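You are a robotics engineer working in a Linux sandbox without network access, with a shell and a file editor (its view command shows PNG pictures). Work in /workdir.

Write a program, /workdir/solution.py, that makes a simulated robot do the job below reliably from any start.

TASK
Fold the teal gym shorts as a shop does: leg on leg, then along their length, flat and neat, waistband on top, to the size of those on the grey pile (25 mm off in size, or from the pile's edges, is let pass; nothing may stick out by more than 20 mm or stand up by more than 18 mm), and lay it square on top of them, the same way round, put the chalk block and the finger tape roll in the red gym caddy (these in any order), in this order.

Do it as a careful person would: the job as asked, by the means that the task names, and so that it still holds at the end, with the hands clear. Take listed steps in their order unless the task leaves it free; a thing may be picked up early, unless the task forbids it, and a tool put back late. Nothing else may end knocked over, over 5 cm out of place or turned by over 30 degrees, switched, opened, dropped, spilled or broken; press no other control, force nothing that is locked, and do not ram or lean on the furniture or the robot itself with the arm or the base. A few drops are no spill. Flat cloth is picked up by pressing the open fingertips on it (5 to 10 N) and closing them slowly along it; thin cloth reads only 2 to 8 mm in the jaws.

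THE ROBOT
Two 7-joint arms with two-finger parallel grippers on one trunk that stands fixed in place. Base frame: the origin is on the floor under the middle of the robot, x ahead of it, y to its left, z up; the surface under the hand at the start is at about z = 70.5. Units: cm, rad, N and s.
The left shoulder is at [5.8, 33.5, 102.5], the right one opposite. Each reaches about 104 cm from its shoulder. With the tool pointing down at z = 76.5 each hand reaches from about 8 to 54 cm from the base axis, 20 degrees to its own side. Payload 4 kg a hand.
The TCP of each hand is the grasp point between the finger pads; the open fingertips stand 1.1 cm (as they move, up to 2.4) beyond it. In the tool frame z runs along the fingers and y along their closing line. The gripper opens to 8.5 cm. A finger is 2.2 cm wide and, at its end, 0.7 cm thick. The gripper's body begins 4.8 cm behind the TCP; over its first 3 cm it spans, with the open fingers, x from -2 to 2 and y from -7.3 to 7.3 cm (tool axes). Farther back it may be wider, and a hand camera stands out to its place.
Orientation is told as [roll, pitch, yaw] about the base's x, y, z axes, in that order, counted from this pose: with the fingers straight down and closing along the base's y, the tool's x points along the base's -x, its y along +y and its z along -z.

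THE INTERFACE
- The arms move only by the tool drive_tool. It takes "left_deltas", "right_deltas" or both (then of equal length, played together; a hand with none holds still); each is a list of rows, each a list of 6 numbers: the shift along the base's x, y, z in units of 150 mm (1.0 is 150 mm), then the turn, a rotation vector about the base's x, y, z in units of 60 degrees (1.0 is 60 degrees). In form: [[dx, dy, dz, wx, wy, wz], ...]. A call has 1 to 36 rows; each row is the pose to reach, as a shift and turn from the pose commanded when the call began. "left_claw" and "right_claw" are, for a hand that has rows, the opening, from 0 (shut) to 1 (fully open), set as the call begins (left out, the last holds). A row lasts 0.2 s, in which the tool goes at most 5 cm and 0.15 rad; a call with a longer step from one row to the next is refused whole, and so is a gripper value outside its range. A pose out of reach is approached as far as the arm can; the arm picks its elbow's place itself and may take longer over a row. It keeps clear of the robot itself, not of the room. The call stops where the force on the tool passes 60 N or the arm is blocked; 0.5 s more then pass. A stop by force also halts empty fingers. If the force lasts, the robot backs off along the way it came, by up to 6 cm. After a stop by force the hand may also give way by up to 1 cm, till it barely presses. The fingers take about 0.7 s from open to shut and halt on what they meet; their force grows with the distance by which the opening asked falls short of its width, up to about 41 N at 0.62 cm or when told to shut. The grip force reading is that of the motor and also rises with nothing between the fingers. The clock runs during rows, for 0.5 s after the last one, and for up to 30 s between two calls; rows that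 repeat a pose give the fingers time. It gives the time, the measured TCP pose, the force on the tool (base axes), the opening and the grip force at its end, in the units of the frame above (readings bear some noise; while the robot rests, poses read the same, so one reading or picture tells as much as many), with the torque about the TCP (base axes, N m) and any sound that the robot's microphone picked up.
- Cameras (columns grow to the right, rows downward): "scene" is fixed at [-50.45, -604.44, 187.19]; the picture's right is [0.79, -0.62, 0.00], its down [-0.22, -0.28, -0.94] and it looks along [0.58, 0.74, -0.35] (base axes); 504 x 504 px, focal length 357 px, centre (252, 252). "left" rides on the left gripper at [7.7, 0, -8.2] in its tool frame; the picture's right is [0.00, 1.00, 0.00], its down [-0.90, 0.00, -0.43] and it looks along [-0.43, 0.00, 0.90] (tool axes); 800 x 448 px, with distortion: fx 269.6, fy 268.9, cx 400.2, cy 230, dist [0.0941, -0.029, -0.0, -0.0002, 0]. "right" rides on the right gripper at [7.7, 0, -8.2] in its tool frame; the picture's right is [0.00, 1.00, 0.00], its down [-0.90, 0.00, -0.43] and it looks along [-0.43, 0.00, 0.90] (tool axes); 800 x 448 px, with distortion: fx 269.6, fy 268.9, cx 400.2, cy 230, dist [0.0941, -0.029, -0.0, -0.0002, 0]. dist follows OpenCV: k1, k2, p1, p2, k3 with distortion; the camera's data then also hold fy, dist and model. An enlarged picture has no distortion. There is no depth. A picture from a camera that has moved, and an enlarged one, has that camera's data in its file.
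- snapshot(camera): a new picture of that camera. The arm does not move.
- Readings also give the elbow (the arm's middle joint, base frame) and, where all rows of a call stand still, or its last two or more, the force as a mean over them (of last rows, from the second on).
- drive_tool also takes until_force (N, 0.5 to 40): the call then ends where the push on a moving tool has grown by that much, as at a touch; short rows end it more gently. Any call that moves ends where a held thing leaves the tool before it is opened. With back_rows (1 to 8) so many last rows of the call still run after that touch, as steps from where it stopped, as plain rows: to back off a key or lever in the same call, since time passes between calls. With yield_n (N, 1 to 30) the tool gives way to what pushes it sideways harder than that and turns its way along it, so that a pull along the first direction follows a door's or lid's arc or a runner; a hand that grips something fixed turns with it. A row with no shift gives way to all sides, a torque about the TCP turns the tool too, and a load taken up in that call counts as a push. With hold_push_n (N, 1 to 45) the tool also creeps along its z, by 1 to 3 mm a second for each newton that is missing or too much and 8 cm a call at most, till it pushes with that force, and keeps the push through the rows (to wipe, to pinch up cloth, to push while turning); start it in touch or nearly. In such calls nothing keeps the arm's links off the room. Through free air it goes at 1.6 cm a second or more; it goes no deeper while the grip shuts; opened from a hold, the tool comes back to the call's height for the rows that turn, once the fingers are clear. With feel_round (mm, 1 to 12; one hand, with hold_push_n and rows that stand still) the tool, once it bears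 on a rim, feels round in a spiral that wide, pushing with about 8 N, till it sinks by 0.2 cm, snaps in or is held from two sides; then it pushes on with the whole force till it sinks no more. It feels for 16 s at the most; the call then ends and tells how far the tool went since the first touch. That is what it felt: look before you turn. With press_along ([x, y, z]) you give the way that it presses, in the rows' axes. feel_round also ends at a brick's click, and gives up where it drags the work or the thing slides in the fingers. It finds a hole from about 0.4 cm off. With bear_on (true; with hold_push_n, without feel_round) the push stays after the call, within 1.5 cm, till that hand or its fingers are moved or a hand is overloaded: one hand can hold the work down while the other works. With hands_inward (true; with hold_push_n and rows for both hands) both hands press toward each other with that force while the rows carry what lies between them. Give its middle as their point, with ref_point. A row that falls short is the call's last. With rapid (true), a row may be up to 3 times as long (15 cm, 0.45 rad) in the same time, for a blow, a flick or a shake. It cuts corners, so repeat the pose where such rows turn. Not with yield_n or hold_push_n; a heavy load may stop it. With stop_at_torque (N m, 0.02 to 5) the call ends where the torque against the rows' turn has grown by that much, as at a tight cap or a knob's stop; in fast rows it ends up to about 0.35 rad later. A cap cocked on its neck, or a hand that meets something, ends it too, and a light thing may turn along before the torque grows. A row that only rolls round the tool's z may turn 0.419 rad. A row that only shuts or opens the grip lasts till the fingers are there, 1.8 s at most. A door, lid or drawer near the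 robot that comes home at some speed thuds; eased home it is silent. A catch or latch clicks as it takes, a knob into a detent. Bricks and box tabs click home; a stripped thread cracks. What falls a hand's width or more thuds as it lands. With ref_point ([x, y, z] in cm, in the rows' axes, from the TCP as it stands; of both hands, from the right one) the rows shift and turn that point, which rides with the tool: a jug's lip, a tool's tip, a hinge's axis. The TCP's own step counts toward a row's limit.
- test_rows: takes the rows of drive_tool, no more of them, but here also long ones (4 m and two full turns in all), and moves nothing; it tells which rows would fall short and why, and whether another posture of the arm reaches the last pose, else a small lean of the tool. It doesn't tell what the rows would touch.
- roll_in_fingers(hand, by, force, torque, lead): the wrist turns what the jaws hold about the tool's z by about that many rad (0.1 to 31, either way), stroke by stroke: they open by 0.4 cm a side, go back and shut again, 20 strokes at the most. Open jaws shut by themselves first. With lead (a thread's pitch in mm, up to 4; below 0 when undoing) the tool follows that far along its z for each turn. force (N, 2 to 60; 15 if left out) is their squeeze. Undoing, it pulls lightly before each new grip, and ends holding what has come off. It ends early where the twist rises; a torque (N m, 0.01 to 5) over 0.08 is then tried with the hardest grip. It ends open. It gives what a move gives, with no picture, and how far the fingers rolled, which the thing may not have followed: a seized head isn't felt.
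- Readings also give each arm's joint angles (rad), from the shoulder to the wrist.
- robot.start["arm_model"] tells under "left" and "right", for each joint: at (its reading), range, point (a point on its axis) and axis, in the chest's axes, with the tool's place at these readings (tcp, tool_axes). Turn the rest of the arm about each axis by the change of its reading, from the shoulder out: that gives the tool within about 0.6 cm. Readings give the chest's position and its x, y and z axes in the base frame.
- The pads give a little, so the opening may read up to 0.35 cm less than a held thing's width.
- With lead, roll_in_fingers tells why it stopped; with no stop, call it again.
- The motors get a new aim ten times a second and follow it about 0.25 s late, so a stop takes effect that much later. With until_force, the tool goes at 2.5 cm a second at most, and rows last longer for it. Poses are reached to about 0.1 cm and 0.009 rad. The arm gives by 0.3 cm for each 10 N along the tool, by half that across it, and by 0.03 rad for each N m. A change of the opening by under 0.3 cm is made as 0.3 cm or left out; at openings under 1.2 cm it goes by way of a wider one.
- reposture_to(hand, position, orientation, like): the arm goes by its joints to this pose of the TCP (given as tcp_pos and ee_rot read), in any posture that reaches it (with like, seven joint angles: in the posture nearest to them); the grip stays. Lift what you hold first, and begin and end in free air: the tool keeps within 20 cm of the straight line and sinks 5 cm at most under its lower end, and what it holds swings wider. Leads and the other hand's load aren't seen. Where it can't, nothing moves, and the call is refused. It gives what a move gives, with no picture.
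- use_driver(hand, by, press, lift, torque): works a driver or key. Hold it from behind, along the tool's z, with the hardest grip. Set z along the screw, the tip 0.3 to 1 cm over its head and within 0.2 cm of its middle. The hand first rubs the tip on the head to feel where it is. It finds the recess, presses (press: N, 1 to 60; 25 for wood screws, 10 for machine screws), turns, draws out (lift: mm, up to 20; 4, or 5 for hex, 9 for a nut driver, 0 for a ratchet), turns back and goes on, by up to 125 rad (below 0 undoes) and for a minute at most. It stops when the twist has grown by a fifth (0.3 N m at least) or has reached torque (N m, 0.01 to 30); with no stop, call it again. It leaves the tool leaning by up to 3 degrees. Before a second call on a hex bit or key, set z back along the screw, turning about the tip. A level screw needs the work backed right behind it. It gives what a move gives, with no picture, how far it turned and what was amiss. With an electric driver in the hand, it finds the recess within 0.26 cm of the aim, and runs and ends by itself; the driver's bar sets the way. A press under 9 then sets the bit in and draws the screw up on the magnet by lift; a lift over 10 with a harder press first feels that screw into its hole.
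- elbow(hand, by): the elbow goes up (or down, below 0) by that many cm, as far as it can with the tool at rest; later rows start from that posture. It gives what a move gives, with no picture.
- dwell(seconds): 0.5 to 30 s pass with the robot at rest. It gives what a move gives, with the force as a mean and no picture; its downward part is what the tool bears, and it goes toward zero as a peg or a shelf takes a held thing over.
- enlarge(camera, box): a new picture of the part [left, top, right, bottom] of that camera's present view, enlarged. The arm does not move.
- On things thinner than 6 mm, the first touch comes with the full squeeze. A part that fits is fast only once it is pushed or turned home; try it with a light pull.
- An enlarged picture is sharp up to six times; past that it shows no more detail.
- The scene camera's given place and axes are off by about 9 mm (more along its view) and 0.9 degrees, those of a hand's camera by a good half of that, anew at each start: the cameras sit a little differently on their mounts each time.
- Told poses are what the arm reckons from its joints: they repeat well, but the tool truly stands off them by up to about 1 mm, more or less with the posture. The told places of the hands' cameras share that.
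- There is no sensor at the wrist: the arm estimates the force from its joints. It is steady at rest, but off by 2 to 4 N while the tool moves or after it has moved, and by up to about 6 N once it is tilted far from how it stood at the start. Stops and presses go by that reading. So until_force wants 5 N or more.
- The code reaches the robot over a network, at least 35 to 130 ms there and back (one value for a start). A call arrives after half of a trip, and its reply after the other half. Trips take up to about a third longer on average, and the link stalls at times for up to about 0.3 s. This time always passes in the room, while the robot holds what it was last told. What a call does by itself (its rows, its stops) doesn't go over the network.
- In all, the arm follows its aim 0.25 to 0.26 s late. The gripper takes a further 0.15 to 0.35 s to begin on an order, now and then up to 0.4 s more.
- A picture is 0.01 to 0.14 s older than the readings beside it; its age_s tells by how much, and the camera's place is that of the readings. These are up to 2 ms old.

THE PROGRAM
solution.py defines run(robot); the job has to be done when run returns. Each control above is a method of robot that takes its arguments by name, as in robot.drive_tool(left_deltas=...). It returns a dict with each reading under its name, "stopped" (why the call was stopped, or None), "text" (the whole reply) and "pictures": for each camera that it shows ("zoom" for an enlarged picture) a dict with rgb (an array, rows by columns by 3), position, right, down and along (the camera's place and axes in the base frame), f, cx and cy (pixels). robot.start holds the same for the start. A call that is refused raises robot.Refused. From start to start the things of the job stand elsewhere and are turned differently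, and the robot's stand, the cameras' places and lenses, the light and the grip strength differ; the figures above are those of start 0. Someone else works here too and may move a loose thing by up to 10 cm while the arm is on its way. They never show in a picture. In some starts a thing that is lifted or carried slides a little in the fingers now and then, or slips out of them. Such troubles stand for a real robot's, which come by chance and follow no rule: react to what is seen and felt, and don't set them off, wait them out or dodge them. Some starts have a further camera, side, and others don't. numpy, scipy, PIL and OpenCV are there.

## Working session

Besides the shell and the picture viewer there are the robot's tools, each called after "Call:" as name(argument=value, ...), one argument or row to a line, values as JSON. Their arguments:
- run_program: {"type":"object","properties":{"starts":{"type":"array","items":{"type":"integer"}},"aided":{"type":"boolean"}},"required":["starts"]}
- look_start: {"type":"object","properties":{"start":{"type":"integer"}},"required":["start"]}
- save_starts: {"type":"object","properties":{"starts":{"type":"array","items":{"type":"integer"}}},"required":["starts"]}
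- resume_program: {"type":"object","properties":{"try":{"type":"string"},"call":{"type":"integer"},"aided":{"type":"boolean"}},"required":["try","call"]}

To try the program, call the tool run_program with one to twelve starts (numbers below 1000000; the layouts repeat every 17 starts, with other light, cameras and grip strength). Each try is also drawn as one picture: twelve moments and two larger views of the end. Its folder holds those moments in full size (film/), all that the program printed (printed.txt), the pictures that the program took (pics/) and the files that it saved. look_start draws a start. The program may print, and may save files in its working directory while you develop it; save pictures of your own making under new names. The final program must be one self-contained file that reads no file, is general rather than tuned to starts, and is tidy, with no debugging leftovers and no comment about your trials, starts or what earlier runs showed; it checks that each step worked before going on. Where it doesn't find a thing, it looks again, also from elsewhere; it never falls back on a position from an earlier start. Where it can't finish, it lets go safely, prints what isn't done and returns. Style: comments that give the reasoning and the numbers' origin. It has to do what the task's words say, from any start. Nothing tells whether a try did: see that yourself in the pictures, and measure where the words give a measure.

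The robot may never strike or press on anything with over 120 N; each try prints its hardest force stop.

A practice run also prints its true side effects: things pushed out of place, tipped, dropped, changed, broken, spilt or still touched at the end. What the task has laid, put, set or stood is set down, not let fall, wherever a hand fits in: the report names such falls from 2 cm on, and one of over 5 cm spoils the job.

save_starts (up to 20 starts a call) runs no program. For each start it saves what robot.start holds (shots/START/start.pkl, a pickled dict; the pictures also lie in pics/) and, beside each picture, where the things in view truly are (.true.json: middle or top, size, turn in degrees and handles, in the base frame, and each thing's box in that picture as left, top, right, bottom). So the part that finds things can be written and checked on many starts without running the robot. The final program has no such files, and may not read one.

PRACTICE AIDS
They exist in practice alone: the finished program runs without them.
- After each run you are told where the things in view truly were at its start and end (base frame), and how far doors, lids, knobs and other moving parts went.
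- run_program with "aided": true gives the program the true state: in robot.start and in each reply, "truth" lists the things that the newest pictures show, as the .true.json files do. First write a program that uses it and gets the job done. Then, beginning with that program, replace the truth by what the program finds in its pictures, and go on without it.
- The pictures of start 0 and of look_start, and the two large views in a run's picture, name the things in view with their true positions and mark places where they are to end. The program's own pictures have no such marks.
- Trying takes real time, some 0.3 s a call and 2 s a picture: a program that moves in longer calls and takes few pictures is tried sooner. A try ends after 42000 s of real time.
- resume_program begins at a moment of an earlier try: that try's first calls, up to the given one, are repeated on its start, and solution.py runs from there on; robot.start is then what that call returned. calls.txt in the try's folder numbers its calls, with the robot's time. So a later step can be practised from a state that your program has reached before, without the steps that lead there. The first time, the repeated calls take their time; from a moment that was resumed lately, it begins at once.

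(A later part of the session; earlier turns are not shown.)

```bash
cd /workdir; cat > lib0.py <<'E'
import numpy as np, cv2, time, pickle
from scipy.spatial.transform import Rotation as Rot, Slerp
R0 = np.diag([-1.0, 1.0, -1.0])
HANDS = ("left", "right")
def rot(roll=0, pitch=0, yaw=0):
    return Rot.from_euler("xyz", [roll, pitch, yaw])
class Bot:
    def __init__(s, robot):
        s.r = robot; s.last = robot.start; s.n=0
        s.sync()
    def sync(s, hands=HANDS):
        if not hasattr(s,'cmd'): s.cmd={}
        for h in hands:
            s.cmd[h] = (s.pos(h), s.ori(h))
    def pos(s, h): return np.array(s.last[h + "_tcp_pos"], float)
    def ori(s, h): return Rot.from_euler("xyz", s.last[h + "_ee_rot"])
    def width(s,h): return s.last[h+"_grip_width"]
    def force(s,h): return np.array(s.last[h+"_contact_force"])
    def take(s, rep):
        s.last = {**s.last, **rep}
        return rep
    def play(s, paths, claw=None, **kw):
        """paths: hand -> list of (pos, Rot), same length"""
        n = len(next(iter(paths.values())))
        for a in range(0, n, 36):
            args = dict(kw)
            for h, P in paths.items():
                p0, r0 = s.cmd[h]
                args[h + "_deltas"] = [[*map(float,(p - p0) / 15), *map(float,(r * r0.inv()).as_rotvec() / (np.pi / 3))] for p, r in P[a:a + 36]]
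                if claw and h in claw and a==0: args[h + "_claw"] = float(claw[h])
            rep = s.take(s.r.drive_tool(**args))
            for h, P in paths.items():
                s.cmd[h] = P[a:a + 36][-1]
            if rep["stopped"] or 'hold_push_n' in kw or 'until_force' in kw:
                s.sync(paths.keys())
            if rep["stopped"]:
                print('STOPPED',rep['stopped']); break
            for h in paths:
                e=np.linalg.norm(s.pos(h)-s.cmd[h][0])
                if e>1.0:
                    print('short',h,round(e,1),s.pos(h),s.cmd[h][0]); s.sync([h])
        return rep
    def go(s, step=4.0, claw=None, hold=0, turn=0.13, kw={}, **way):
        """way: hand -> list of (pos, rot or None)"""
        paths = {h: [] for h in way}
        way = {h: (w if isinstance(w, list) else [w]) for h, w in way.items()}
        cur = {h: s.cmd[h] for h in way}
        for k in range(len(next(iter(way.values())))):
            tg = {h: (np.array(w[k][0], float), w[k][1] if w[k][1] is not None else cur[h][1]) for h, w in way.items()}
            n = 1
            for h in way:
                n = max(n, int(np.ceil(np.linalg.norm(tg[h][0] - cur[h][0]) / step)), int(np.ceil((tg[h][1] * cur[h][1].inv()).magnitude() / turn)))
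            for h in way:
                rv = (tg[h][1] * cur[h][1].inv()).as_rotvec()
                for i in range(1, n + 1):
                    paths[h].append((cur[h][0] + (tg[h][0] - cur[h][0]) * i / n, Rot.from_rotvec(rv * i / n) * cur[h][1]))
            cur = tg
        for h in way: paths[h] += [cur[h]] * hold
        return s.play(paths, claw, **kw)
    def grip(s, rows=1, kw={}, **claw):
        return s.play({h: [s.cmd[h]] * rows for h in claw}, claw, **kw)
    def snap(s, cam):
        rep = s.take(s.r.snapshot(camera=cam))
        return rep["pictures"][cam]
    def truth(s, name='teal gym shorts'):
        t=s.last.get('truth')
        if t is None: return None
        if isinstance(t,dict): t=t['things']
        for x in t:
            if x['name']==name: return x
E
cat > mk.sh <<'E'
#!/bin/bash
# mk.sh exp.py : lib + experiment -> solution.py
cat /workdir/lib0.py "$@" > /workdir/solution.py
E
chmod +x mk.sh
cat > e1.py <<'E'
def run(robot):
    b=Bot(robot)
    print(robot.start.keys()); print(robot.start.get('truth'))
    c=np.array(b.truth()['centre'])
    t=time.time()
    r=b.go(right=([c[0],c[1],92],rot()), left=([40,35,100],rot()))
    print(r['text'], r['pictures'].keys(), time.time()-t)
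    b.snap('right'); b.snap('left')
    print(robot.enlarge(camera='right',box=[250,50,550,350])['text'])
    print(robot.enlarge(camera='left',box=[180,40,620,440])['text'])
    for yaw in (np.pi/2,-np.pi/2):
        R=rot(0,0,yaw)*rot(0,-0.4,0)
        d=np.array([np.cos(yaw),np.sin(yaw),0])
        b.go(right=[([c[0],c[1],100],rot(0,0,yaw)),(np.array([c[0],c[1],86])-d*17,R)])
        b.snap('right')
        b.go(right=([c[0],c[1],100],rot(0,0,yaw)))
    b.go(right=[([c[0],c[1],100],rot()),([c[0]-18,c[1],85],rot(0,-0.4,0))]); b.snap('right')
    b.go(right=[([c[0],c[1],100],rot()),([c[0],c[1],120],rot(0,0.43,0))]); b.snap('right')
    print(b.last['text'])
    print(time.time()-t)
E
./mk.sh e1.py
```

```text
(no output)
```

Call:
run_program(
  starts=[2],
  aided=true,
)

```text
start 2: the program ran to its end; ended at 23 s after 15 calls; force stops 0; side effects: none; picture: runs/002_start2/film.png
truly, at the start (base frame, cm): teal gym shorts middle [50.5, -12.3, 74.0], its own corners (two of the hem, then the upper outer ends) [[55.4, -13.4, 70.6], [54.9, -1.6, 70.6], [43.8, -0.4, 71.0], [41.5, -15.2, 70.7]], the middle of its top edge [48.4, -4.6, 70.6], 18% lying open; chalk block middle [68.6, 36.6, 72.0], turned -72.0 degrees; red gym caddy top [66.7, 22.4, 70.9], turned -89.0 degrees; finger tape roll middle [67.3, 45.8, 71.7], turned -69.0 degrees; folded gym shorts middle [41.0, 36.4, 73.3], turned -90.0 degrees; gym caddy middle [66.7, 22.4, 72.7], turned -89.0 degrees; coffee mill crank middle [59.0, -63.7, 90.3], turned to 0.0 degrees (shut 0.0, open 360.0); coffee mill middle [59.0, -57.0, 78.8], turned -90.0 degrees; linen tray middle [41.4, 37.0, 71.1], turned -91.0 degrees; folded gym shorts middle [40.2, 36.3, 71.7], turned -92.0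 degrees; coffee pad middle [70.0, -47.5, 72.3], turned 0.0 degrees; coffee mill drawer middle [56.8, -57.0, 73.7], slid to 0.0 (shut 0.0, open 7.5); coffee pad middle [70.0, -47.5, 71.1], turned 0.0 degrees
truly, at the end (base frame, cm): teal gym shorts middle [50.5, -12.3, 74.0], its own corners (two of the hem, then the upper outer ends) [[55.4, -13.4, 70.6], [54.9, -1.6, 70.6], [43.8, -0.4, 71.0], [41.5, -15.2, 70.7]], the middle of its top edge [48.4, -4.6, 70.6], 18% lying open; chalk block middle [68.6, 36.6, 72.0], turned -72.0 degrees; red gym caddy top [66.7, 22.4, 70.9], turned -89.0 degrees; finger tape roll middle [67.3, 45.8, 71.7], turned -69.0 degrees; folded gym shorts middle [41.0, 36.4, 73.3], turned -90.0 degrees; folded gym shorts middle [40.2, 36.3, 71.7], turned -92.0 degrees; linen tray middle [41.4, 37.0, 71.1], turned -91.0 degrees; gym caddy middle [66.7, 22.4, 72.7], turned -89.0 degrees
truly, parts that move: coffee mill crank turns from 0 (shut) to 360 (open) degrees: 0 at the start, 0 to 0 on the way, 0 at the end; coffee mill drawer slides from 0 (shut) to 75 (open) mm: 0 at the start, 0 to 0 on the way, 0 at the end
me': 'folded gym shorts', 'centre': [41.0, 36.4, 73.3], 'size': [31.7, 27.8, 1.6], 'yaw': -90.0, 'tilt': 0, 'foot_top_z': [72.5, 74.1]}, {'name': 'gym caddy', 'centre': [66.7, 22.4, 72.7], 'size': [17.0, 11.0, 4.5], 'yaw': -89.0, 'tilt': 0, 'foot_top_z': [70.5, 75.0]}, {'name': 'coffee mill crank', 'centre': [59.0, -63.7, 90.3], 'handles': [[59.0, -65.5, 92.1]], 'moves': 'turns', 'axis': [0.0, 0.0, -1.0], 'pivot': [59.0, -57.0, 87.5], 'now': 0.0, 'shut_open': [0.0, 360.0]}, {'name': 'coffee mill', 'centre': [59.0, -57.0, 78.8], 'size': [14.0, 14.0, 16.6], 'yaw': -90.0, 'tilt': 0, 'foot_top_z': [70.5, 87.1]}, {'name': 'linen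 tray', 'centre': [41.4, 37.0, 71.1], 'size': [35.0, 32.0, 1.2], 'yaw': -91.0, 'tilt': 0, 'foot_top_z': [70.5, 71.7]}, {'name': 'folded gym shorts', 'centre': [40.2, 36.3, 71.7], 'size': [31.7, 27.8, 1.6], 'yaw': -92.0, 'tilt': 0, 'foot_top_z': [70.6, 72.7]}, {'name': 'coffee pad', 'centre': [70.0, -47.5, 72.3], 'size': [3.9, 3.9, 1.2], 'yaw': 0.0, 'tilt': 0, 'foot_top_z': [71.7, 72.9]}, {'name': 'coffee mill drawer', 'centre': [56.8, -57.0, 73.7], 'handles': [[50.9, -57.0, 74.2]], 'moves': 'slides', 'axis': [-1.0, 0.0, 0.0], 'now': 0.0, 'shut_open': [0.0, 7.5]}, {'name': 'coffee pad', 'centre': [70.0, -47.5, 71.1], 'size': [3.9, 3.9, 1.2], 'yaw': 0.0, 'tilt': 0, 'foot_top_z': [70.5, 71.7]}]
clock: 2.0
left_tcp_pos: [40.01, 35.0, 100.03]
left_ee_rot: [-0.002, 0.0, 0.0]
left_contact_force: [1.3, 0.6, 3.3]
left_ft_torque: [-0.08, 0.23, -0.17]
left_grip_width: 8.53
left_finger_force: 0.1
left_joint angles: [-0.649, 0.187, -0.684, 1.855, 0.127, 1.145, 3.063]
left_elbow: [11.51, 38.0, 143.89]
right_tcp_pos: [50.56, -12.3, 91.99]
right_ee_rot: [-0.002, -0.002, 0.002]
right_contact_force: [-0.3, -1.8, 1.9]
right_ft_torque: [0.22, -0.27, 0.08]
right_grip_width: 8.53
right_finger_force: 0.0
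right_joint angles: [-0.038, 0.689, -0.81, 1.524, 0.529, 1.159, 2.271]
right_elbow: [32.31, -34.7, 135.3]
left joints allow a turn about the tool's z of: [0.0, -6.283]
right joints allow a turn about the tool's z of: [6.283, -1.222]
chest position: [0.01, 0.01, 102.48]
chest axes: [[1.0, 0.0001, 0.0], [-0.0001, 1.0, 0.0], [0.0, 0.0, 1.0]] dict_keys([]) 8.144004344940186
1.53 times; it has an f, cx and cy of its own
1.16 times; it has an f, cx and cy of its own
short right 21.2 [ 50.31 -12.26  98.65] [ 50.5 -29.3  86. ]
short right 1.4 [ 50.19 -12.2   98.64] [ 50.5 -12.3 100. ]
short right 7.6 [ 50.48 -12.31 112.45] [ 50.5 -12.3 120. ]
taken
107.14178156852722
```

```bash
cd /workdir; ls runs runs/002_start2 runs/002_start2/*/; cat runs/002_start2/calls.txt | cut -c1-200
```

```text
runs:
002_start2

runs/002_start2:
calls.txt
film
film.png
pics
printed.txt
solution.py

runs/002_start2/film/:
00_0s.png
01_0s.png
02_5s.png
03_5s.png
04_5s.png
05_12s.png
06_12s.png
07_19s.png
08_19s.png
09_19s.png
10_23s.png
11_23s.png

runs/002_start2/pics/:
000_left.json
000_left.png
000_right.json
000_right.png
000_scene.json
000_scene.png
002_right.json
002_right.png
003_left.json
003_left.png
004_zoom.json
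004_zoom.png
005_zoom.json
005_zoom.png
008_right.json
008_right.png
012_right.json
012_right.png
016_right.json
016_right.png
018_right.json
018_right.png
1 2.0 s drive_tool
2 2.0 s snapshot
3 2.1 s snapshot
4 2.2 s enlarge
5 2.2 s enlarge
6 5.3 s drive_tool
7 5.4 s snapshot
8 6.1 s drive_tool
9 12.5 s drive_tool
10 12.6 s snapshot
11 14.3 s drive_tool
12 18.8 s drive_tool
13 18.9 s snapshot
14 23.1 s drive_tool
15 23.2 s snapshot
```

View /workdir/runs/002_start2/film.png

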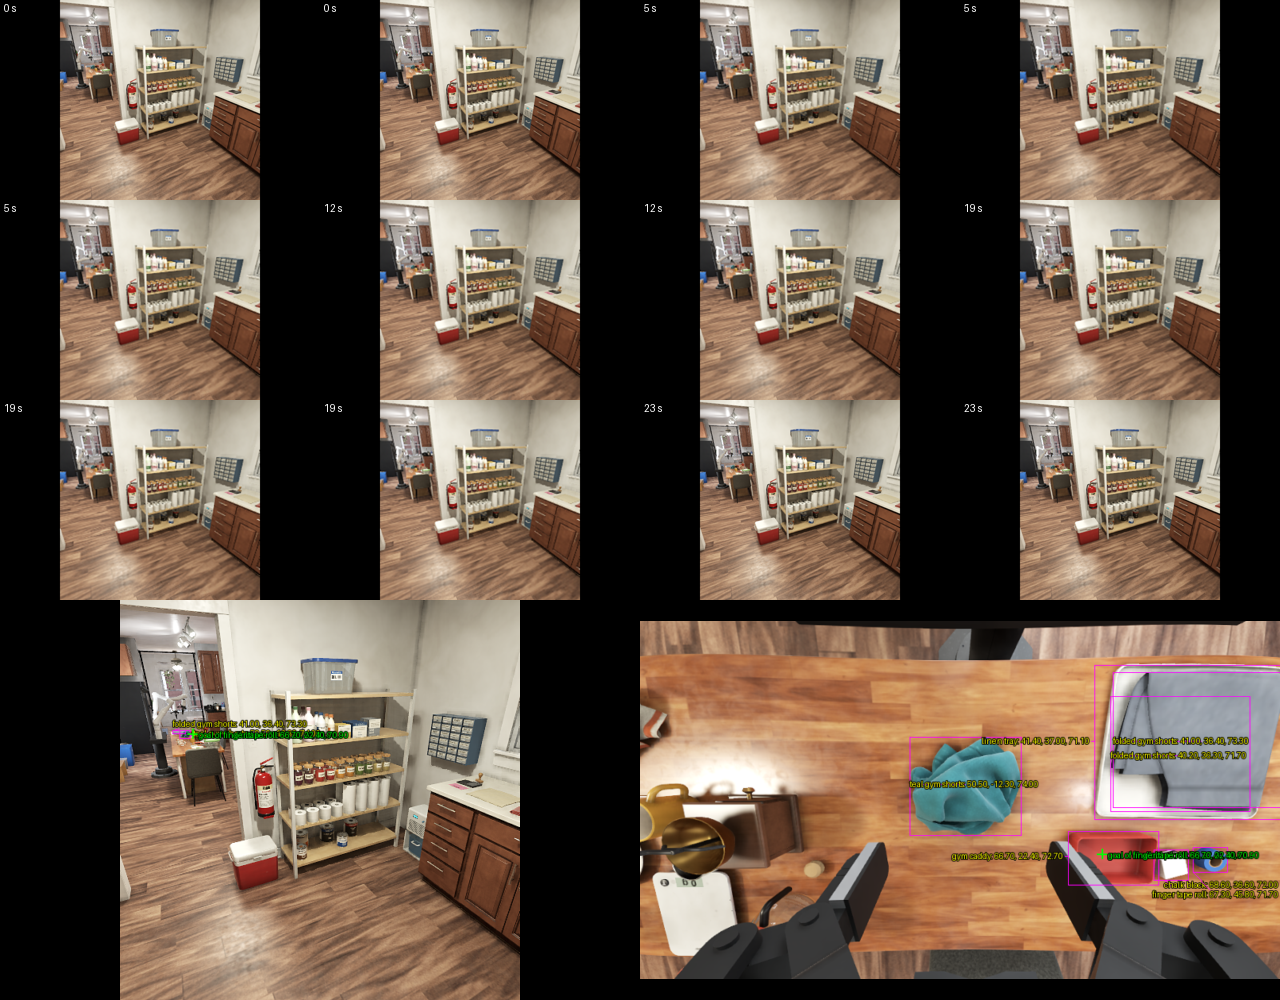

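```bash
cd /workdir; cat > mont.py <<'E'
import sys,cv2,numpy as np,os
# mont.py out cols width files...
out,cols,w=sys.argv[1],int(sys.argv[2]),int(sys.argv[3])
ims=[]
for f in sys.argv[4:]:
    im=cv2.imread(f); h=int(im.shape[0]*w/im.shape[1]); im=cv2.resize(im,(w,h),interpolation=cv2.INTER_AREA)
    cv2.putText(im,(f.split('/')[1][:12]+' ' if f.startswith('runs') else '')+os.path.basename(f)[:-4],(4,14),0,0.45,(0,255,255),1); ims.append(im)
rows=[]
for a in range(0,len(ims),cols):
    r=ims[a:a+cols]; H=max(i.shape[0] for i in r)
    r=[np.pad(i,((0,H-i.shape[0]),(0,0),(0,0))) for i in r]
    r+= [np.zeros((H,w,3),np.uint8)]*(cols-len(r))
    rows.append(np.hstack(r))
cv2.imwrite(out,np.vstack(rows))
E
P=runs/002_start2/pics; python3 mont.py tmp/m.png 2 700 $P/004_zoom.png $P/005_zoom.png $P/008_right.png $P/016_right.png
```

```text
(no output)
```

View /workdir/tmp/m.png

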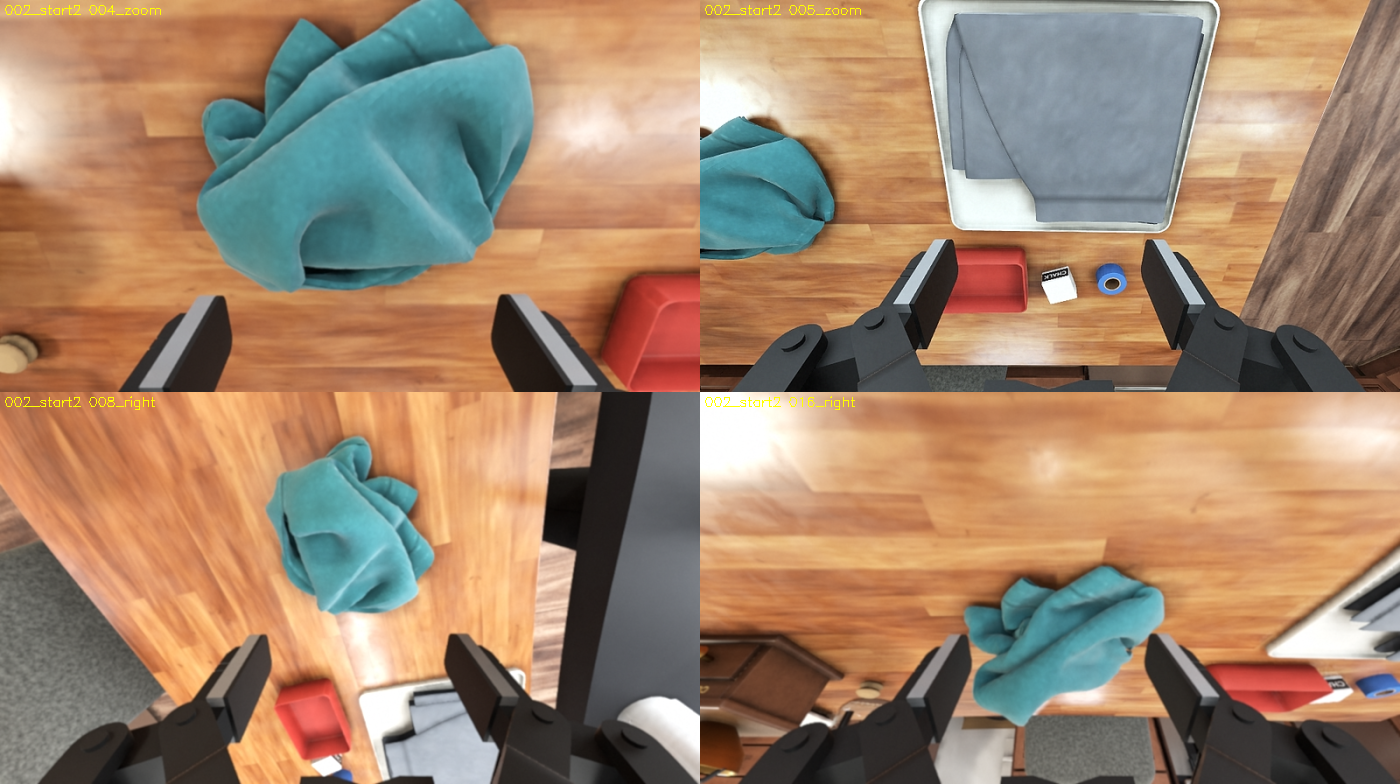

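```bash
cd /workdir; cat > lib0.py <<'E'
import numpy as np, cv2, time, pickle
from scipy.spatial.transform import Rotation as Rot
HANDS = ("left", "right")
SIDE = {"left": 1, "right": -1}
TABLE = 70.5
PI=np.pi
def pose(p, yaw, lean=(0, 0)):
    """x,y,z, yaw, lean vector (where the fingers point, rad from straight down)"""
    return np.array([*p, yaw, *lean], float)
def ori(q):
    return Rot.from_rotvec([q[5], -q[4], 0]) * Rot.from_rotvec([0, 0, q[3]])
def unit(a): return np.array([np.cos(a), np.sin(a)])
def project(pic, P):
    d = np.asarray(P, float) - pic["position"]
    z = d @ np.asarray(pic["along"]); zz=np.maximum(z,1e-3)
    x = d @ np.asarray(pic["right"]) / zz; y = d @ np.asarray(pic["down"]) / zz
    k = pic.get("dist")
    r2 = x * x + y * y
    bad=(z<=0.1)|(r2>3.2)
    if k is not None:
        g = 1 + k[0] * r2 + k[1] * r2 ** 2 + k[4] * r2 ** 3
        x, y = x * g + 2 * k[2] * x * y + k[3] * (r2 + 2 * x * x), y * g + k[2] * (r2 + 2 * y * y) + 2 * k[3] * x * y
    uv=np.stack([pic["cx"] + pic["f"] * x, pic["cy"] + pic.get("fy", pic["f"]) * y], -1)
    return np.where(bad[...,None],-1e4,uv)
def ortho(pic, z=TABLE, box=(10, 95, -65, 70), s=6):
    """robot's view: up is +x, left is +y"""
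    X, Y = np.meshgrid(np.arange(box[1], box[0], -1 / s), np.arange(box[3], box[2], -1 / s), indexing="ij")
    uv = project(pic, np.stack([X, Y, np.full_like(X, z)], -1)).astype(np.float32)
    return cv2.remap(pic["rgb"], uv[..., 0], uv[..., 1], cv2.INTER_LINEAR)
class Bot:
    def __init__(s, robot):
        s.r = robot; s.last = dict(robot.start); s.n=0; s.cmd={}
        s.sync()
    def measured(s,h):
        R = Rot.from_euler("xyz", s.last[h + "_ee_rot"])
        d = R.apply([0, 0, -1]); n=np.hypot(d[0],d[1])
        lean = d[:2] / max(n,1e-9) * np.arctan2(n,-d[2])
        yaw = (Rot.from_rotvec([lean[1], -lean[0], 0]).inv() * R).as_rotvec()[2]
        ref = SIDE[h]*(2.8 - s.last[h+"_joint angles"][6]) if h not in s.cmd else s.cmd[h][3]
        yaw += 2*PI*np.round((ref-yaw)/(2*PI))
        return pose(s.pos(h), yaw, lean)
    def sync(s, hands=HANDS):
        for h in hands: s.cmd[h] = s.measured(h)
    def pos(s, h): return np.array(s.last[h + "_tcp_pos"], float)
    def width(s,h): return s.last[h+"_grip_width"]
    def force(s,h): return np.array(s.last[h+"_contact_force"])
    def take(s, rep):
        s.last.update(rep)
        return rep
    def play(s, paths, claw=None, **kw):
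        n = len(next(iter(paths.values())))
        for a in range(0, n, 36):
            args = dict(kw)
            for h, P in paths.items():
                q0 = s.cmd[h]; r0=ori(q0).inv()
                args[h + "_deltas"] = [[*map(float,(q[:3] - q0[:3]) / 15), *map(float,(ori(q) * r0).as_rotvec() / (PI / 3))] for q in P[a:a + 36]]
                if claw and h in claw and a==0: args[h + "_claw"] = float(claw[h])
            rep = s.take(s.r.drive_tool(**args))
            for h, P in paths.items():
                s.cmd[h] = np.array(P[a:a + 36][-1])
            if rep["stopped"] or 'hold_push_n' in kw or 'until_force' in kw:
                s.sync(paths.keys())
            if rep["stopped"]:
                print('STOPPED',rep['stopped']); break
            for h in paths:
                m=s.measured(h); e=np.linalg.norm(m[:3]-s.cmd[h][:3]); er=(ori(m)*ori(s.cmd[h]).inv()).magnitude()
                if e>1.0 or er>0.06:
                    print('short',h,m.round(2),s.cmd[h].round(2),s.last[h+'_joint angles']); s.sync([h])
        return rep
    def go(s, step=4.5, claw=None, hold=0, turn=0.14, kw={}, **way):
        paths = {h: [] for h in way}
        way = {h: (w if isinstance(w, list) else [w]) for h, w in way.items()}
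        cur = {h: s.cmd[h] for h in way}
        for k in range(len(next(iter(way.values())))):
            n = 1
            for h in way:
                d=way[h][k]-cur[h]
                n = max(n, int(np.ceil(np.linalg.norm(d[:3]) / step)), int(np.ceil((abs(d[3])+np.linalg.norm(d[4:])) / turn)))
            for h in way:
                paths[h]+=[cur[h]+(way[h][k]-cur[h])*i/n for i in range(1,n+1)]
                cur[h]=way[h][k]
        for h in way: paths[h] += [cur[h]] * hold
        return s.play(paths, claw, **kw)
    def by(s,h,dx=0,dy=0,dz=0): return s.cmd[h]+[dx,dy,dz,0,0,0]
    def grip(s, rows=1, kw={}, **claw):
        return s.play({h: [s.cmd[h]] * rows for h in claw}, claw, **kw)
    def snap(s, cam):
        rep = s.take(s.r.snapshot(camera=cam))
        return rep["pictures"][cam]
    def truth(s, name='teal gym shorts'):
        t=s.last.get('truth')
        if t is None: return None
        if isinstance(t,dict): t=t['things']
        for x in t:
            if x['name']==name: return x
    def tell(s,tag=''):
        t=s.truth()
        print(tag,'t=%.0f'%s.last['clock'],*[f"{h[0]}:{s.pos(h).round(1)} w{s.width(h)} F{s.force(h)}" for h in HANDS])
        if t: print('    ',t['own_corners'],t['neck'],t['lies_open'],t['top_z'])
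E
cat > e2.py <<'E'
def run(robot):
    b=Bot(robot)
    print(b.cmd)
    T=b.truth(); c=np.array(T['own_corners'][3])
    # left as a side viewer, right takes the corner
    g=c+[0.5,-0.3,0]
    b.go(right=[pose([g[0],g[1],95],-0.3),pose([g[0]-3,g[1],88],0)], left=[pose([40,30,100],1.0),pose([35,20,95],1.57)],claw={'right':0.5})
    b.snap('right')
    b.go(right=[pose([g[0]-3,g[1],80],0),pose([g[0]-1,g[1],73.5],0)]); b.snap('right'); b.tell('above')
    b.go(right=b.by('right',dz=-3),step=0.5,kw=dict(until_force=6)); b.tell('touch')
    print(b.grip(rows=6,right=0,kw=dict(hold_push_n=7))['text']); b.tell('shut'); b.snap('right')
    b.go(right=b.by('right',dz=15),left=pose([35,25,95],4.0,(0.3,-0.5))); b.tell('up'); b.snap('right'); b.snap('left')
    b.go(right=pose([45,-15,135],0,(1.0,0)),left=pose([42,25,100],4.71,(0,-1.1))); b.snap('left');b.tell('up')
    print(b.last['text'])
E
./mk.sh e2.py
```

```text
(no output)
```

Call:
run_program(
  starts=[2],
  aided=true,
)

```text
start 2: the program ran to its end; ended at 17 s after 12 calls; force stops 0; side effects: gym shorts is still touched; picture: runs/003_start2/film.png
truly, at the start (base frame, cm): teal gym shorts middle [50.5, -12.3, 74.0], its own corners (two of the hem, then the upper outer ends) [[55.4, -13.4, 70.6], [54.9, -1.6, 70.6], [43.8, -0.4, 71.0], [41.5, -15.2, 70.7]], the middle of its top edge [48.4, -4.6, 70.6], 18% lying open; chalk block middle [68.6, 36.6, 72.0], turned -72.0 degrees; red gym caddy top [66.7, 22.4, 70.9], turned -89.0 degrees; finger tape roll middle [67.3, 45.8, 71.7], turned -69.0 degrees; folded gym shorts middle [41.0, 36.4, 73.3], turned -90.0 degrees; gym caddy middle [66.7, 22.4, 72.7], turned -89.0 degrees; coffee mill crank middle [59.0, -63.7, 90.3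], turned to 0.0 degrees (shut 0.0, open 360.0); coffee mill middle [59.0, -57.0, 78.8], turned -90.0 degrees; linen tray middle [41.4, 37.0, 71.1], turned -91.0 degrees; folded gym shorts middle [40.2, 36.3, 71.7], turned -92.0 degrees; coffee pad middle [70.0, -47.5, 72.3], turned 0.0 degrees; coffee mill drawer middle [56.8, -57.0, 73.7], slid to 0.0 (shut 0.0, open 7.5); coffee pad middle [70.0, -47.5, 71.1], turned 0.0 degrees
truly, at the end (base frame, cm): teal gym shorts middle [49.0, -16.4, 104.5], its own corners (two of the hem, then the upper outer ends) [[41.1, -17.3, 91.1], [55.8, -10.6, 72.4], [48.1, -4.7, 102.9], [47.3, -15.0, 134.2]], the middle of its top edge [44.2, -8.8, 117.0], 13% lying open; folded gym shorts middle [41.0, 36.4, 73.3], turned -90.0 degrees
truly, parts that move: coffee mill crank turns from 0 (shut) to 360 (open) degrees: 0 at the start, 0 to 0 on the way, 0 at the end; coffee mill drawer slides from 0 (shut) to 75 (open) mm: 0 at the start, 0 to 0 on the way, 0 at the end
{'left': array([ 44.18,  12.63, 104.86,   0.  ,   0.  ,   0.  ]), 'right': array([ 4.84200000e+01, -2.47900000e+01,  1.00370000e+02,  1.99800000e-03,
        2.00399333e-03, -1.99599734e-03])}
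above t=5 l:[35. 20. 95.] w8.53 F[2.9 2.3 3.1] r:[ 41.  -15.5  73.5] w4.25 F[-0.7  0.8  1.2]
     [[55.4, -13.4, 70.6], [54.9, -1.6, 70.6], [43.8, -0.4, 71.0], [41.5, -15.2, 70.7]] [48.4, -4.6, 70.6] 0.18 82.7
STOPPED stopped in row 3 (right hand): the force on the tool changed by as much as was asked; the commanded pose now lies on the row's line, as far along as the tool got
touch t=6 l:[35. 20. 95.] w8.53 F[3.  2.4 3.2] r:[ 41.  -15.5  72.8] w4.25 F[ 0.8 -0.2  1.2]
     [[55.4, -13.4, 70.6], [54.9, -1.6, 70.6], [43.8, -0.4, 71.0], [41.5, -15.2, 70.6]] [48.4, -4.6, 70.6] 0.18 82.7
clock: 8.6
left_tcp_pos: [34.97, 20.02, 95.0]
left_ee_rot: [0.003, 0.002, 1.566]
left_contact_force: [3.0, 2.4, 3.2]
left_mean force: [3.0, 2.36, 3.13]
left_ft_torque: [-0.39, 0.46, -0.03]
left_grip_width: 8.53
left_finger_force: 0.1
left_joint angles: [0.045, 0.173, -0.422, 2.028, 0.082, 0.962, 1.065]
left_elbow: [13.0, 33.29, 144.02]
right_tcp_pos: [41.06, -15.45, 72.92]
right_ee_rot: [0.002, -0.002, 0.002]
right_contact_force: [-0.7, 1.5, 7.3]
right_mean force: [-0.8, 1.32, 7.59]
right_ft_torque: [-0.05, -0.15, 0.21]
right_grip_width: 0.24
right_finger_force: 43.5
right_joint angles: [0.096, 0.831, -0.525, 2.037, 0.867, 0.504, 1.874]
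right_elbow: [36.78, -30.7, 131.09]
right joints allow a turn about the tool's z of: [6.283, -1.571]
chest position: [0.0, 0.01, 102.48]
chest axes: [[1.0, 0.0, 0.0001], [0.0, 1.0, 0.0], [-0.0001, 0.0, 1.0]]
shut t=9 l:[35. 20. 95.] w8.53 F[3.  2.4 3.2] r:[ 41.1 -15.4  72.9] w0.24 F[-0.7  1.5  7.3]
     [[55.4, -13.4, 70.6], [54.9, -1.6, 70.6], [43.8, -0.4, 71.0], [41.9, -15.5, 70.6]] [48.4, -4.6, 70.6] 0.17 82.7
up t=14 l:[35. 25. 95.] w8.53 F[2.1 1.1 1.7] r:[ 41.1 -15.6  87.8] w0.24 F[-2.6  0.9 -3.1]
     [[55.3, -13.3, 70.6], [54.9, -1.5, 70.6], [43.6, -0.9, 71.0], [41.8, -15.6, 85.4]] [45.3, -8.4, 70.6] 0.18 87.9
up t=16 l:[ 41.9  25.  100. ] w8.53 F[ 2.5  1.8 -0.3] r:[ 44.9 -15.  134.9] w0.2 F[ 3.8  3.5 -2.5]
     [[41.3, -17.4, 91.1], [56.1, -10.5, 72.6], [48.6, -4.9, 102.9], [47.3, -15.0, 134.2]] [44.3, -8.9, 116.9] 0.13 136.0
taken
```

```bash
cd /workdir; P=runs/003_start2/pics; python3 mont.py tmp/m.png 2 640 $(ls $P/*.png | grep -v 000_)
```

```text
(no output)
```

View /workdir/tmp/m.png

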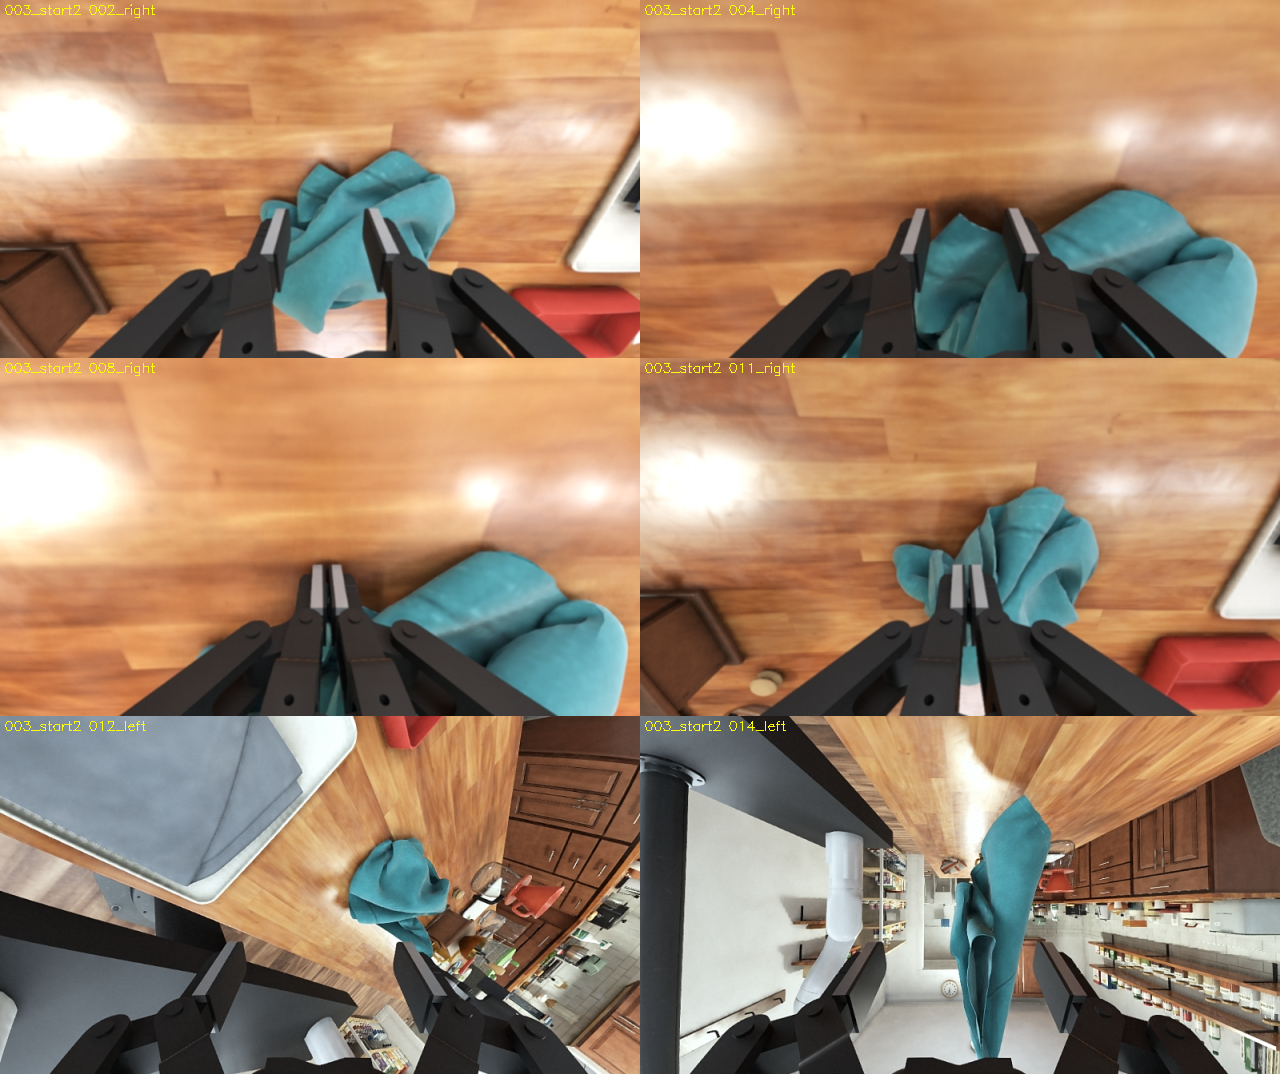

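```bash
cd /workdir; cat > e3.py <<'E'
def run(robot):
    b=Bot(robot)
    b.snap('left'); b.tell()
    T=b.truth(); c=np.array(T['own_corners'][2])
    b.go(left=pose(c+[0,12,4],4.71,(0,-1.3)),claw={'left':0.8}); b.snap('left'); b.tell()
    c=np.array(b.truth()['own_corners'][2])
    b.go(left=pose(c+[0,0.3,1.5],4.71,(0,-1.3)),step=2); b.snap('left'); b.tell()
    b.grip(rows=5,left=0); b.snap('left'); b.tell()
    b.go(left=pose([55,6,128],4.71,(0.6,-0.5)),right=pose([55,-28,128],-1.57,(0.6,0.5))); b.snap('left'); b.tell()
    b.go(left=pose([72,6,122],4.71,(0.7,-0.3)),right=pose([72,-29,122],-1.57,(0.7,0.3))); b.snap('left'); b.tell()
    b.go(left=[pose([72,6,116],4.71,(0.7,-0.3)),pose([30,6,76],4.71,(0.3,-0.2)),pose([25,6,74],4.71,(0.3,-0.2))],
         right=[pose([72,-29,116],-1.57,(0.7,0.3)),pose([30,-29,76],-1.57,(0.3,0.2)),pose([25,-29,74],-1.57,(0.3,0.2))],step=3); b.snap('left'); b.tell()
    b.grip(rows=3,left=0.6,right=0.6)
    b.go(left=[b.by('left',dz=10),pose([40,35,110],3.14)],right=[b.by('right',dz=10),pose([48,-12,112],0,(-0.2,0))]); b.snap('right'); b.tell()
E
./mk.sh e3.py
```

```text
(no output)
```

Call:
resume_program(
  try="003_start2",
  call=12,
  aided=true,
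)

```text
start 2: the program ran to its end; ended at 44 s after 16 calls; force stops 0; side effects: none; picture: runs/004_start2/film.png
truly, at the start (base frame, cm): teal gym shorts middle [50.5, -12.3, 74.0], its own corners (two of the hem, then the upper outer ends) [[55.4, -13.4, 70.6], [54.9, -1.6, 70.6], [43.8, -0.4, 71.0], [41.5, -15.2, 70.7]], the middle of its top edge [48.4, -4.6, 70.6], 18% lying open; chalk block middle [68.6, 36.6, 72.0], turned -72.0 degrees; red gym caddy top [66.7, 22.4, 70.9], turned -89.0 degrees; finger tape roll middle [67.3, 45.8, 71.7], turned -69.0 degrees; folded gym shorts middle [41.0, 36.4, 73.3], turned -90.0 degrees; gym caddy middle [66.7, 22.4, 72.7], turned -89.0 degrees; coffee mill crank middle [59.0, -63.7, 90.3], turned to 0.0 degrees (shut 0.0, open 360.0); coffee mill middle [59.0, -57.0, 78.8], turned -90.0 degrees; linen tray middle [41.4, 37.0, 71.1], turned -91.0 degrees; folded gym shorts middle [40.2, 36.3, 71.7], turned -92.0 degrees; coffee pad middle [70.0, -47.5, 72.3], turned 0.0 degrees; coffee mill drawer middle [56.8, -57.0, 73.7], slid to 0.0 (shut 0.0, open 7.5); coffee pad middle [70.0, -47.5, 71.1], turned 0.0 degrees
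truly, at the end (base frame, cm): teal gym shorts middle [55.6, -13.0, 71.2], its own corners (two of the hem, then the upper outer ends) [[70.8, -32.8, 70.6], [77.2, 8.8, 70.7], [34.2, 5.4, 73.4], [32.8, -29.6, 72.4]], the middle of its top edge [32.6, -11.4, 70.7], 81% lying open; chalk block middle [68.6, 36.6, 72.0], turned -72.0 degrees; red gym caddy top [66.7, 22.4, 70.9], turned -89.0 degrees; finger tape roll middle [67.3, 45.8, 71.7], turned -69.0 degrees; folded gym shorts middle [41.0, 36.4, 73.3], turned -90.0 degrees; folded gym shorts middle [40.2, 36.3, 71.7], turned -92.0 degrees; linen tray middle [41.4, 37.0, 71.1], turned -91.0 degrees
truly, parts that move: coffee mill crank turns from 0 (shut) to 360 (open) degrees: 0 at the start, 0 to 0 on the way, 0 at the end; coffee mill drawer slides from 0 (shut) to 75 (open) mm: 0 at the start, 0 to 0 on the way, 0 at the end
 t=17 l:[ 41.9  25.  100. ] w8.53 F[ 2.3  1.8 -0.1] r:[ 44.9 -15.  134.9] w0.2 F[ 3.1  3.7 -2.9]
     [[40.9, -17.3, 91.1], [55.6, -10.6, 72.4], [47.7, -4.6, 102.9], [47.4, -15.0, 134.2]] [44.0, -8.8, 117.0] 0.13 136.0
 t=18 l:[ 47.7   7.3 106.9] w6.83 F[1.4 3.4 0.5] r:[ 44.9 -15.  134.8] w0.2 F[ 2.9  1.7 -2. ]
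     [[40.0, -16.1, 91.3], [53.2, -7.7, 72.5], [48.2, -4.2, 103.2], [47.4, -15.0, 134.2]] [44.3, -8.3, 117.2] 0.12 136.0
 t=20 l:[ 48.2  -3.9 104.6] w6.83 F[1.3 3.8 0. ] r:[ 44.9 -15.  134.8] w0.2 F[ 3.   0.6 -2.4]
     [[40.3, -18.0, 91.2], [52.6, -8.7, 72.3], [47.4, -5.0, 102.9], [47.4, -15.1, 134.2]] [44.1, -9.0, 116.9] 0.13 136.0
 t=23 l:[ 48.3  -3.9 104.7] w0.2 F[1.5 3.2 0.2] r:[ 44.9 -15.  134.8] w0.2 F[ 3.   0.7 -2.4]
     [[40.3, -16.6, 91.2], [53.7, -8.2, 72.4], [48.3, -4.5, 103.0], [47.4, -15.0, 134.2]] [44.2, -8.5, 117.1] 0.13 136.0
 t=27 l:[ 55.1   5.7 128. ] w0.2 F[ 3.5 -3.7 -0.5] r:[ 55.  -27.8 128. ] w0.2 F[ 1.9  6.9 -1.7]
     [[53.9, -32.9, 80.8], [61.8, 8.0, 79.8], [55.9, 6.5, 126.6], [56.5, -27.2, 126.1]] [50.6, -11.0, 120.2] 0.15 127.9
 t=28 l:[ 71.9   5.2 122.1] w0.2 F[ 1.2 -8.3  2.3] r:[ 71.9 -28.2 122. ] w0.2 F[ 0.4 10.4 -1.4]
     [[73.4, -34.8, 75.1], [79.7, 9.2, 74.0], [72.8, 6.2, 120.9], [73.5, -28.1, 120.1]] [67.9, -11.6, 115.2] 0.18 121.8
short left [38.49  5.08 84.4   4.7   0.39 -0.24] [25.    6.   74.    4.71  0.3  -0.2 ] [0.843, 0.412, 0.079, 2.321, -1.108, -0.079, -1.211]
short right [ 38.75 -28.37  84.37  -1.57   0.38   0.24] [ 25.   -29.    74.    -1.57   0.3    0.2 ] [-0.806, 0.478, -0.895, 2.531, -0.946, -0.147, 2.581]
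 t=35 l:[38.5  5.1 84.4] w0.2 F[  1.2 -12.4   2. ] r:[ 38.8 -28.4  84.4] w0.2 F[ 3.2 12.7  0.7]
     [[70.8, -32.8, 70.7], [77.3, 8.8, 70.7], [39.0, 6.2, 83.0], [39.6, -28.5, 82.0]] [34.5, -11.6, 77.2] 0.75 84.1
short left [3.9940e+01 3.5950e+01 1.0959e+02 3.1500e+00 2.0000e-02 0.0000e+00] [ 40.    35.   110.     3.14   0.     0.  ] [1.878, -0.567, 1.3, 1.669, 0.557, 1.618, -0.593]
 t=44 l:[ 39.9  36.  109.6] w5.07 F[ 2.5 -0.5  4.3] r:[ 48.  -12.6 112.1] w5.03 F[-0.6 -2.4  0.2]
     [[70.8, -32.8, 70.6], [77.2, 8.8, 70.7], [34.2, 5.4, 73.4], [32.8, -29.6, 72.4]] [32.6, -11.4, 70.7] 0.81 74.6
```

```bash
cd /workdir; P=runs/004_start2/pics; ls $P/*.png; python3 mont.py tmp/m.png 2 640 $(ls $P/*.png | grep -v 000_ | tail -7 | sed -n '1p;3p;4p;5p;6p;7p')
```

```text
runs/004_start2/pics/015_left.png
runs/004_start2/pics/016_left.png
runs/004_start2/pics/018_left.png
runs/004_start2/pics/021_left.png
runs/004_start2/pics/023_left.png
runs/004_start2/pics/026_left.png
runs/004_start2/pics/028_left.png
runs/004_start2/pics/031_left.png
runs/004_start2/pics/035_right.png
```

View /workdir/tmp/m.png

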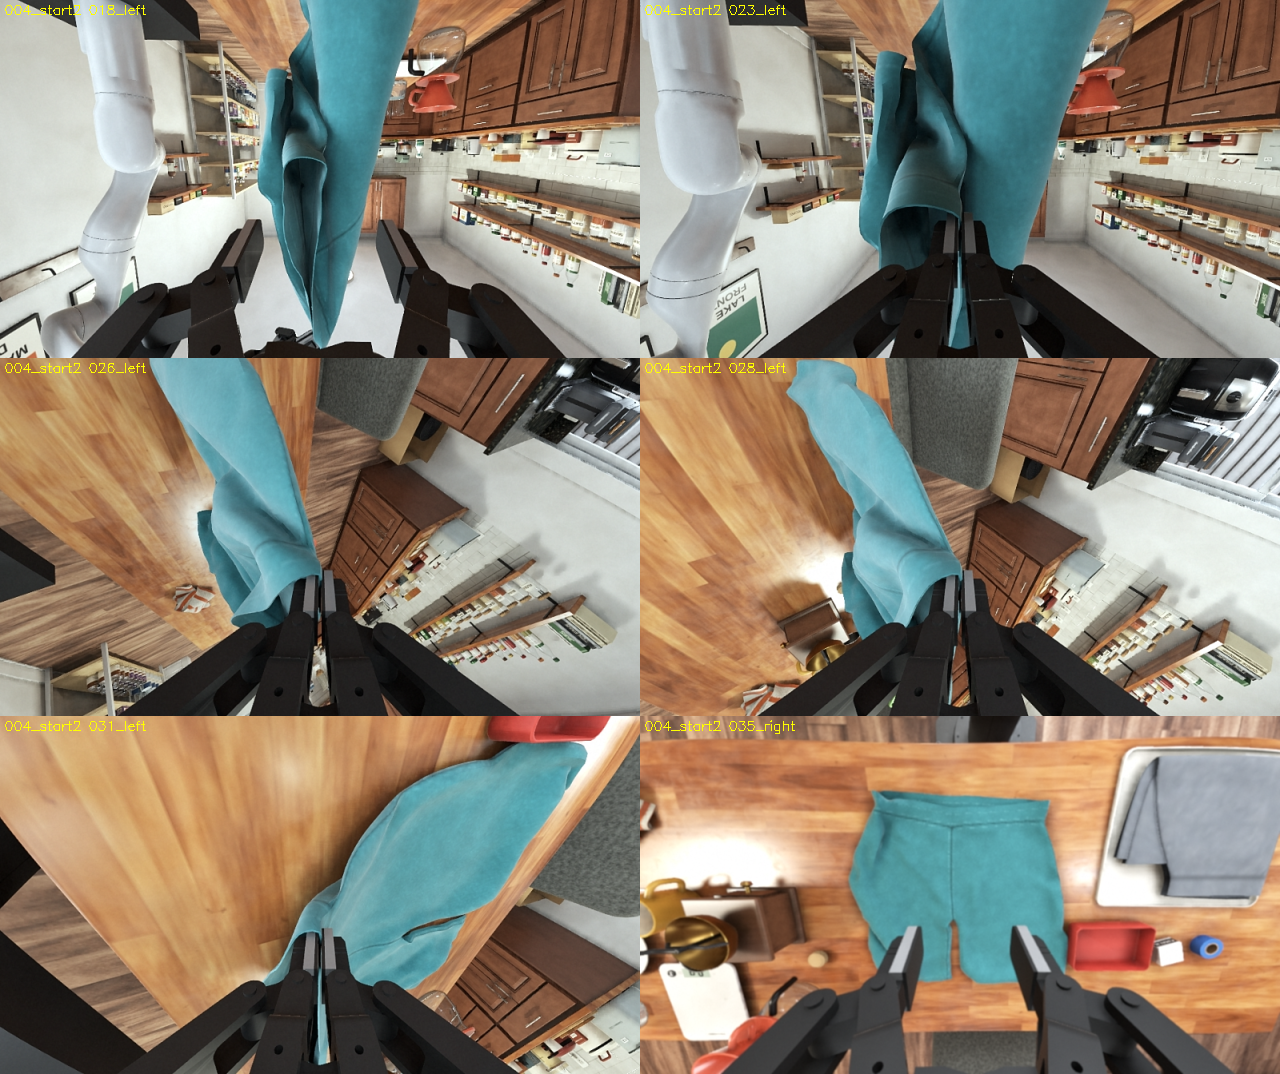

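```bash
cd /workdir; cat > vt.py <<'E'
import json,cv2,numpy as np,sys
from lib0 import *
def load(f):
    f=f.replace('.png','')
    p=json.load(open(f+'.json')); p={k:(np.array(v) if isinstance(v,list) else v) for k,v in p.items()}
    p['rgb']=cv2.imread(f+'.png')[...,::-1].copy(); return p
def grid(im,box,s):
    im=im.copy()
    for x in range(int(np.ceil(box[0]/10))*10,int(box[1]),10):
        r=int((box[1]-x)*s); cv2.putText(im,str(x),(2,r+4),0,0.4,(255,255,0),1)
        for y in range(int(np.ceil(box[2]/10))*10,int(box[3]),10):
            c=int((box[3]-y)*s); cv2.drawMarker(im,(c,r),(255,255,0),cv2.MARKER_CROSS,5,1); cv2.putText(im,str(y),(c-10,12),0,0.4,(255,255,0),1)
    return im
if __name__=='__main__':
    # vt.py out x0,x1,y0,y1 scale z cols files
    box=tuple(map(float,sys.argv[2].split(','))); s=float(sys.argv[3]); z=float(sys.argv[4]); cols=int(sys.argv[5])
    ims=[]
    for f in sys.argv[6:]:
        im=grid(ortho(load(f),z,box,s),box,s); cv2.putText(im,f.split('/')[1]+' '+f.split('/')[-1][:-4],(25,im.shape[0]-6),0,0.45,(255,255,255),1); ims.append(im)
    while len(ims)%cols: ims.append(ims[0]*0)
    cv2.imwrite(sys.argv[1],np.vstack([np.hstack(ims[a:a+cols]) for a in range(0,len(ims),cols)])[...,::-1])
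E
python3 vt.py tmp/m.png 10,98,-70,60 9 71 1 runs/004_start2/pics/035_right.png
```

```text
(no output)
```

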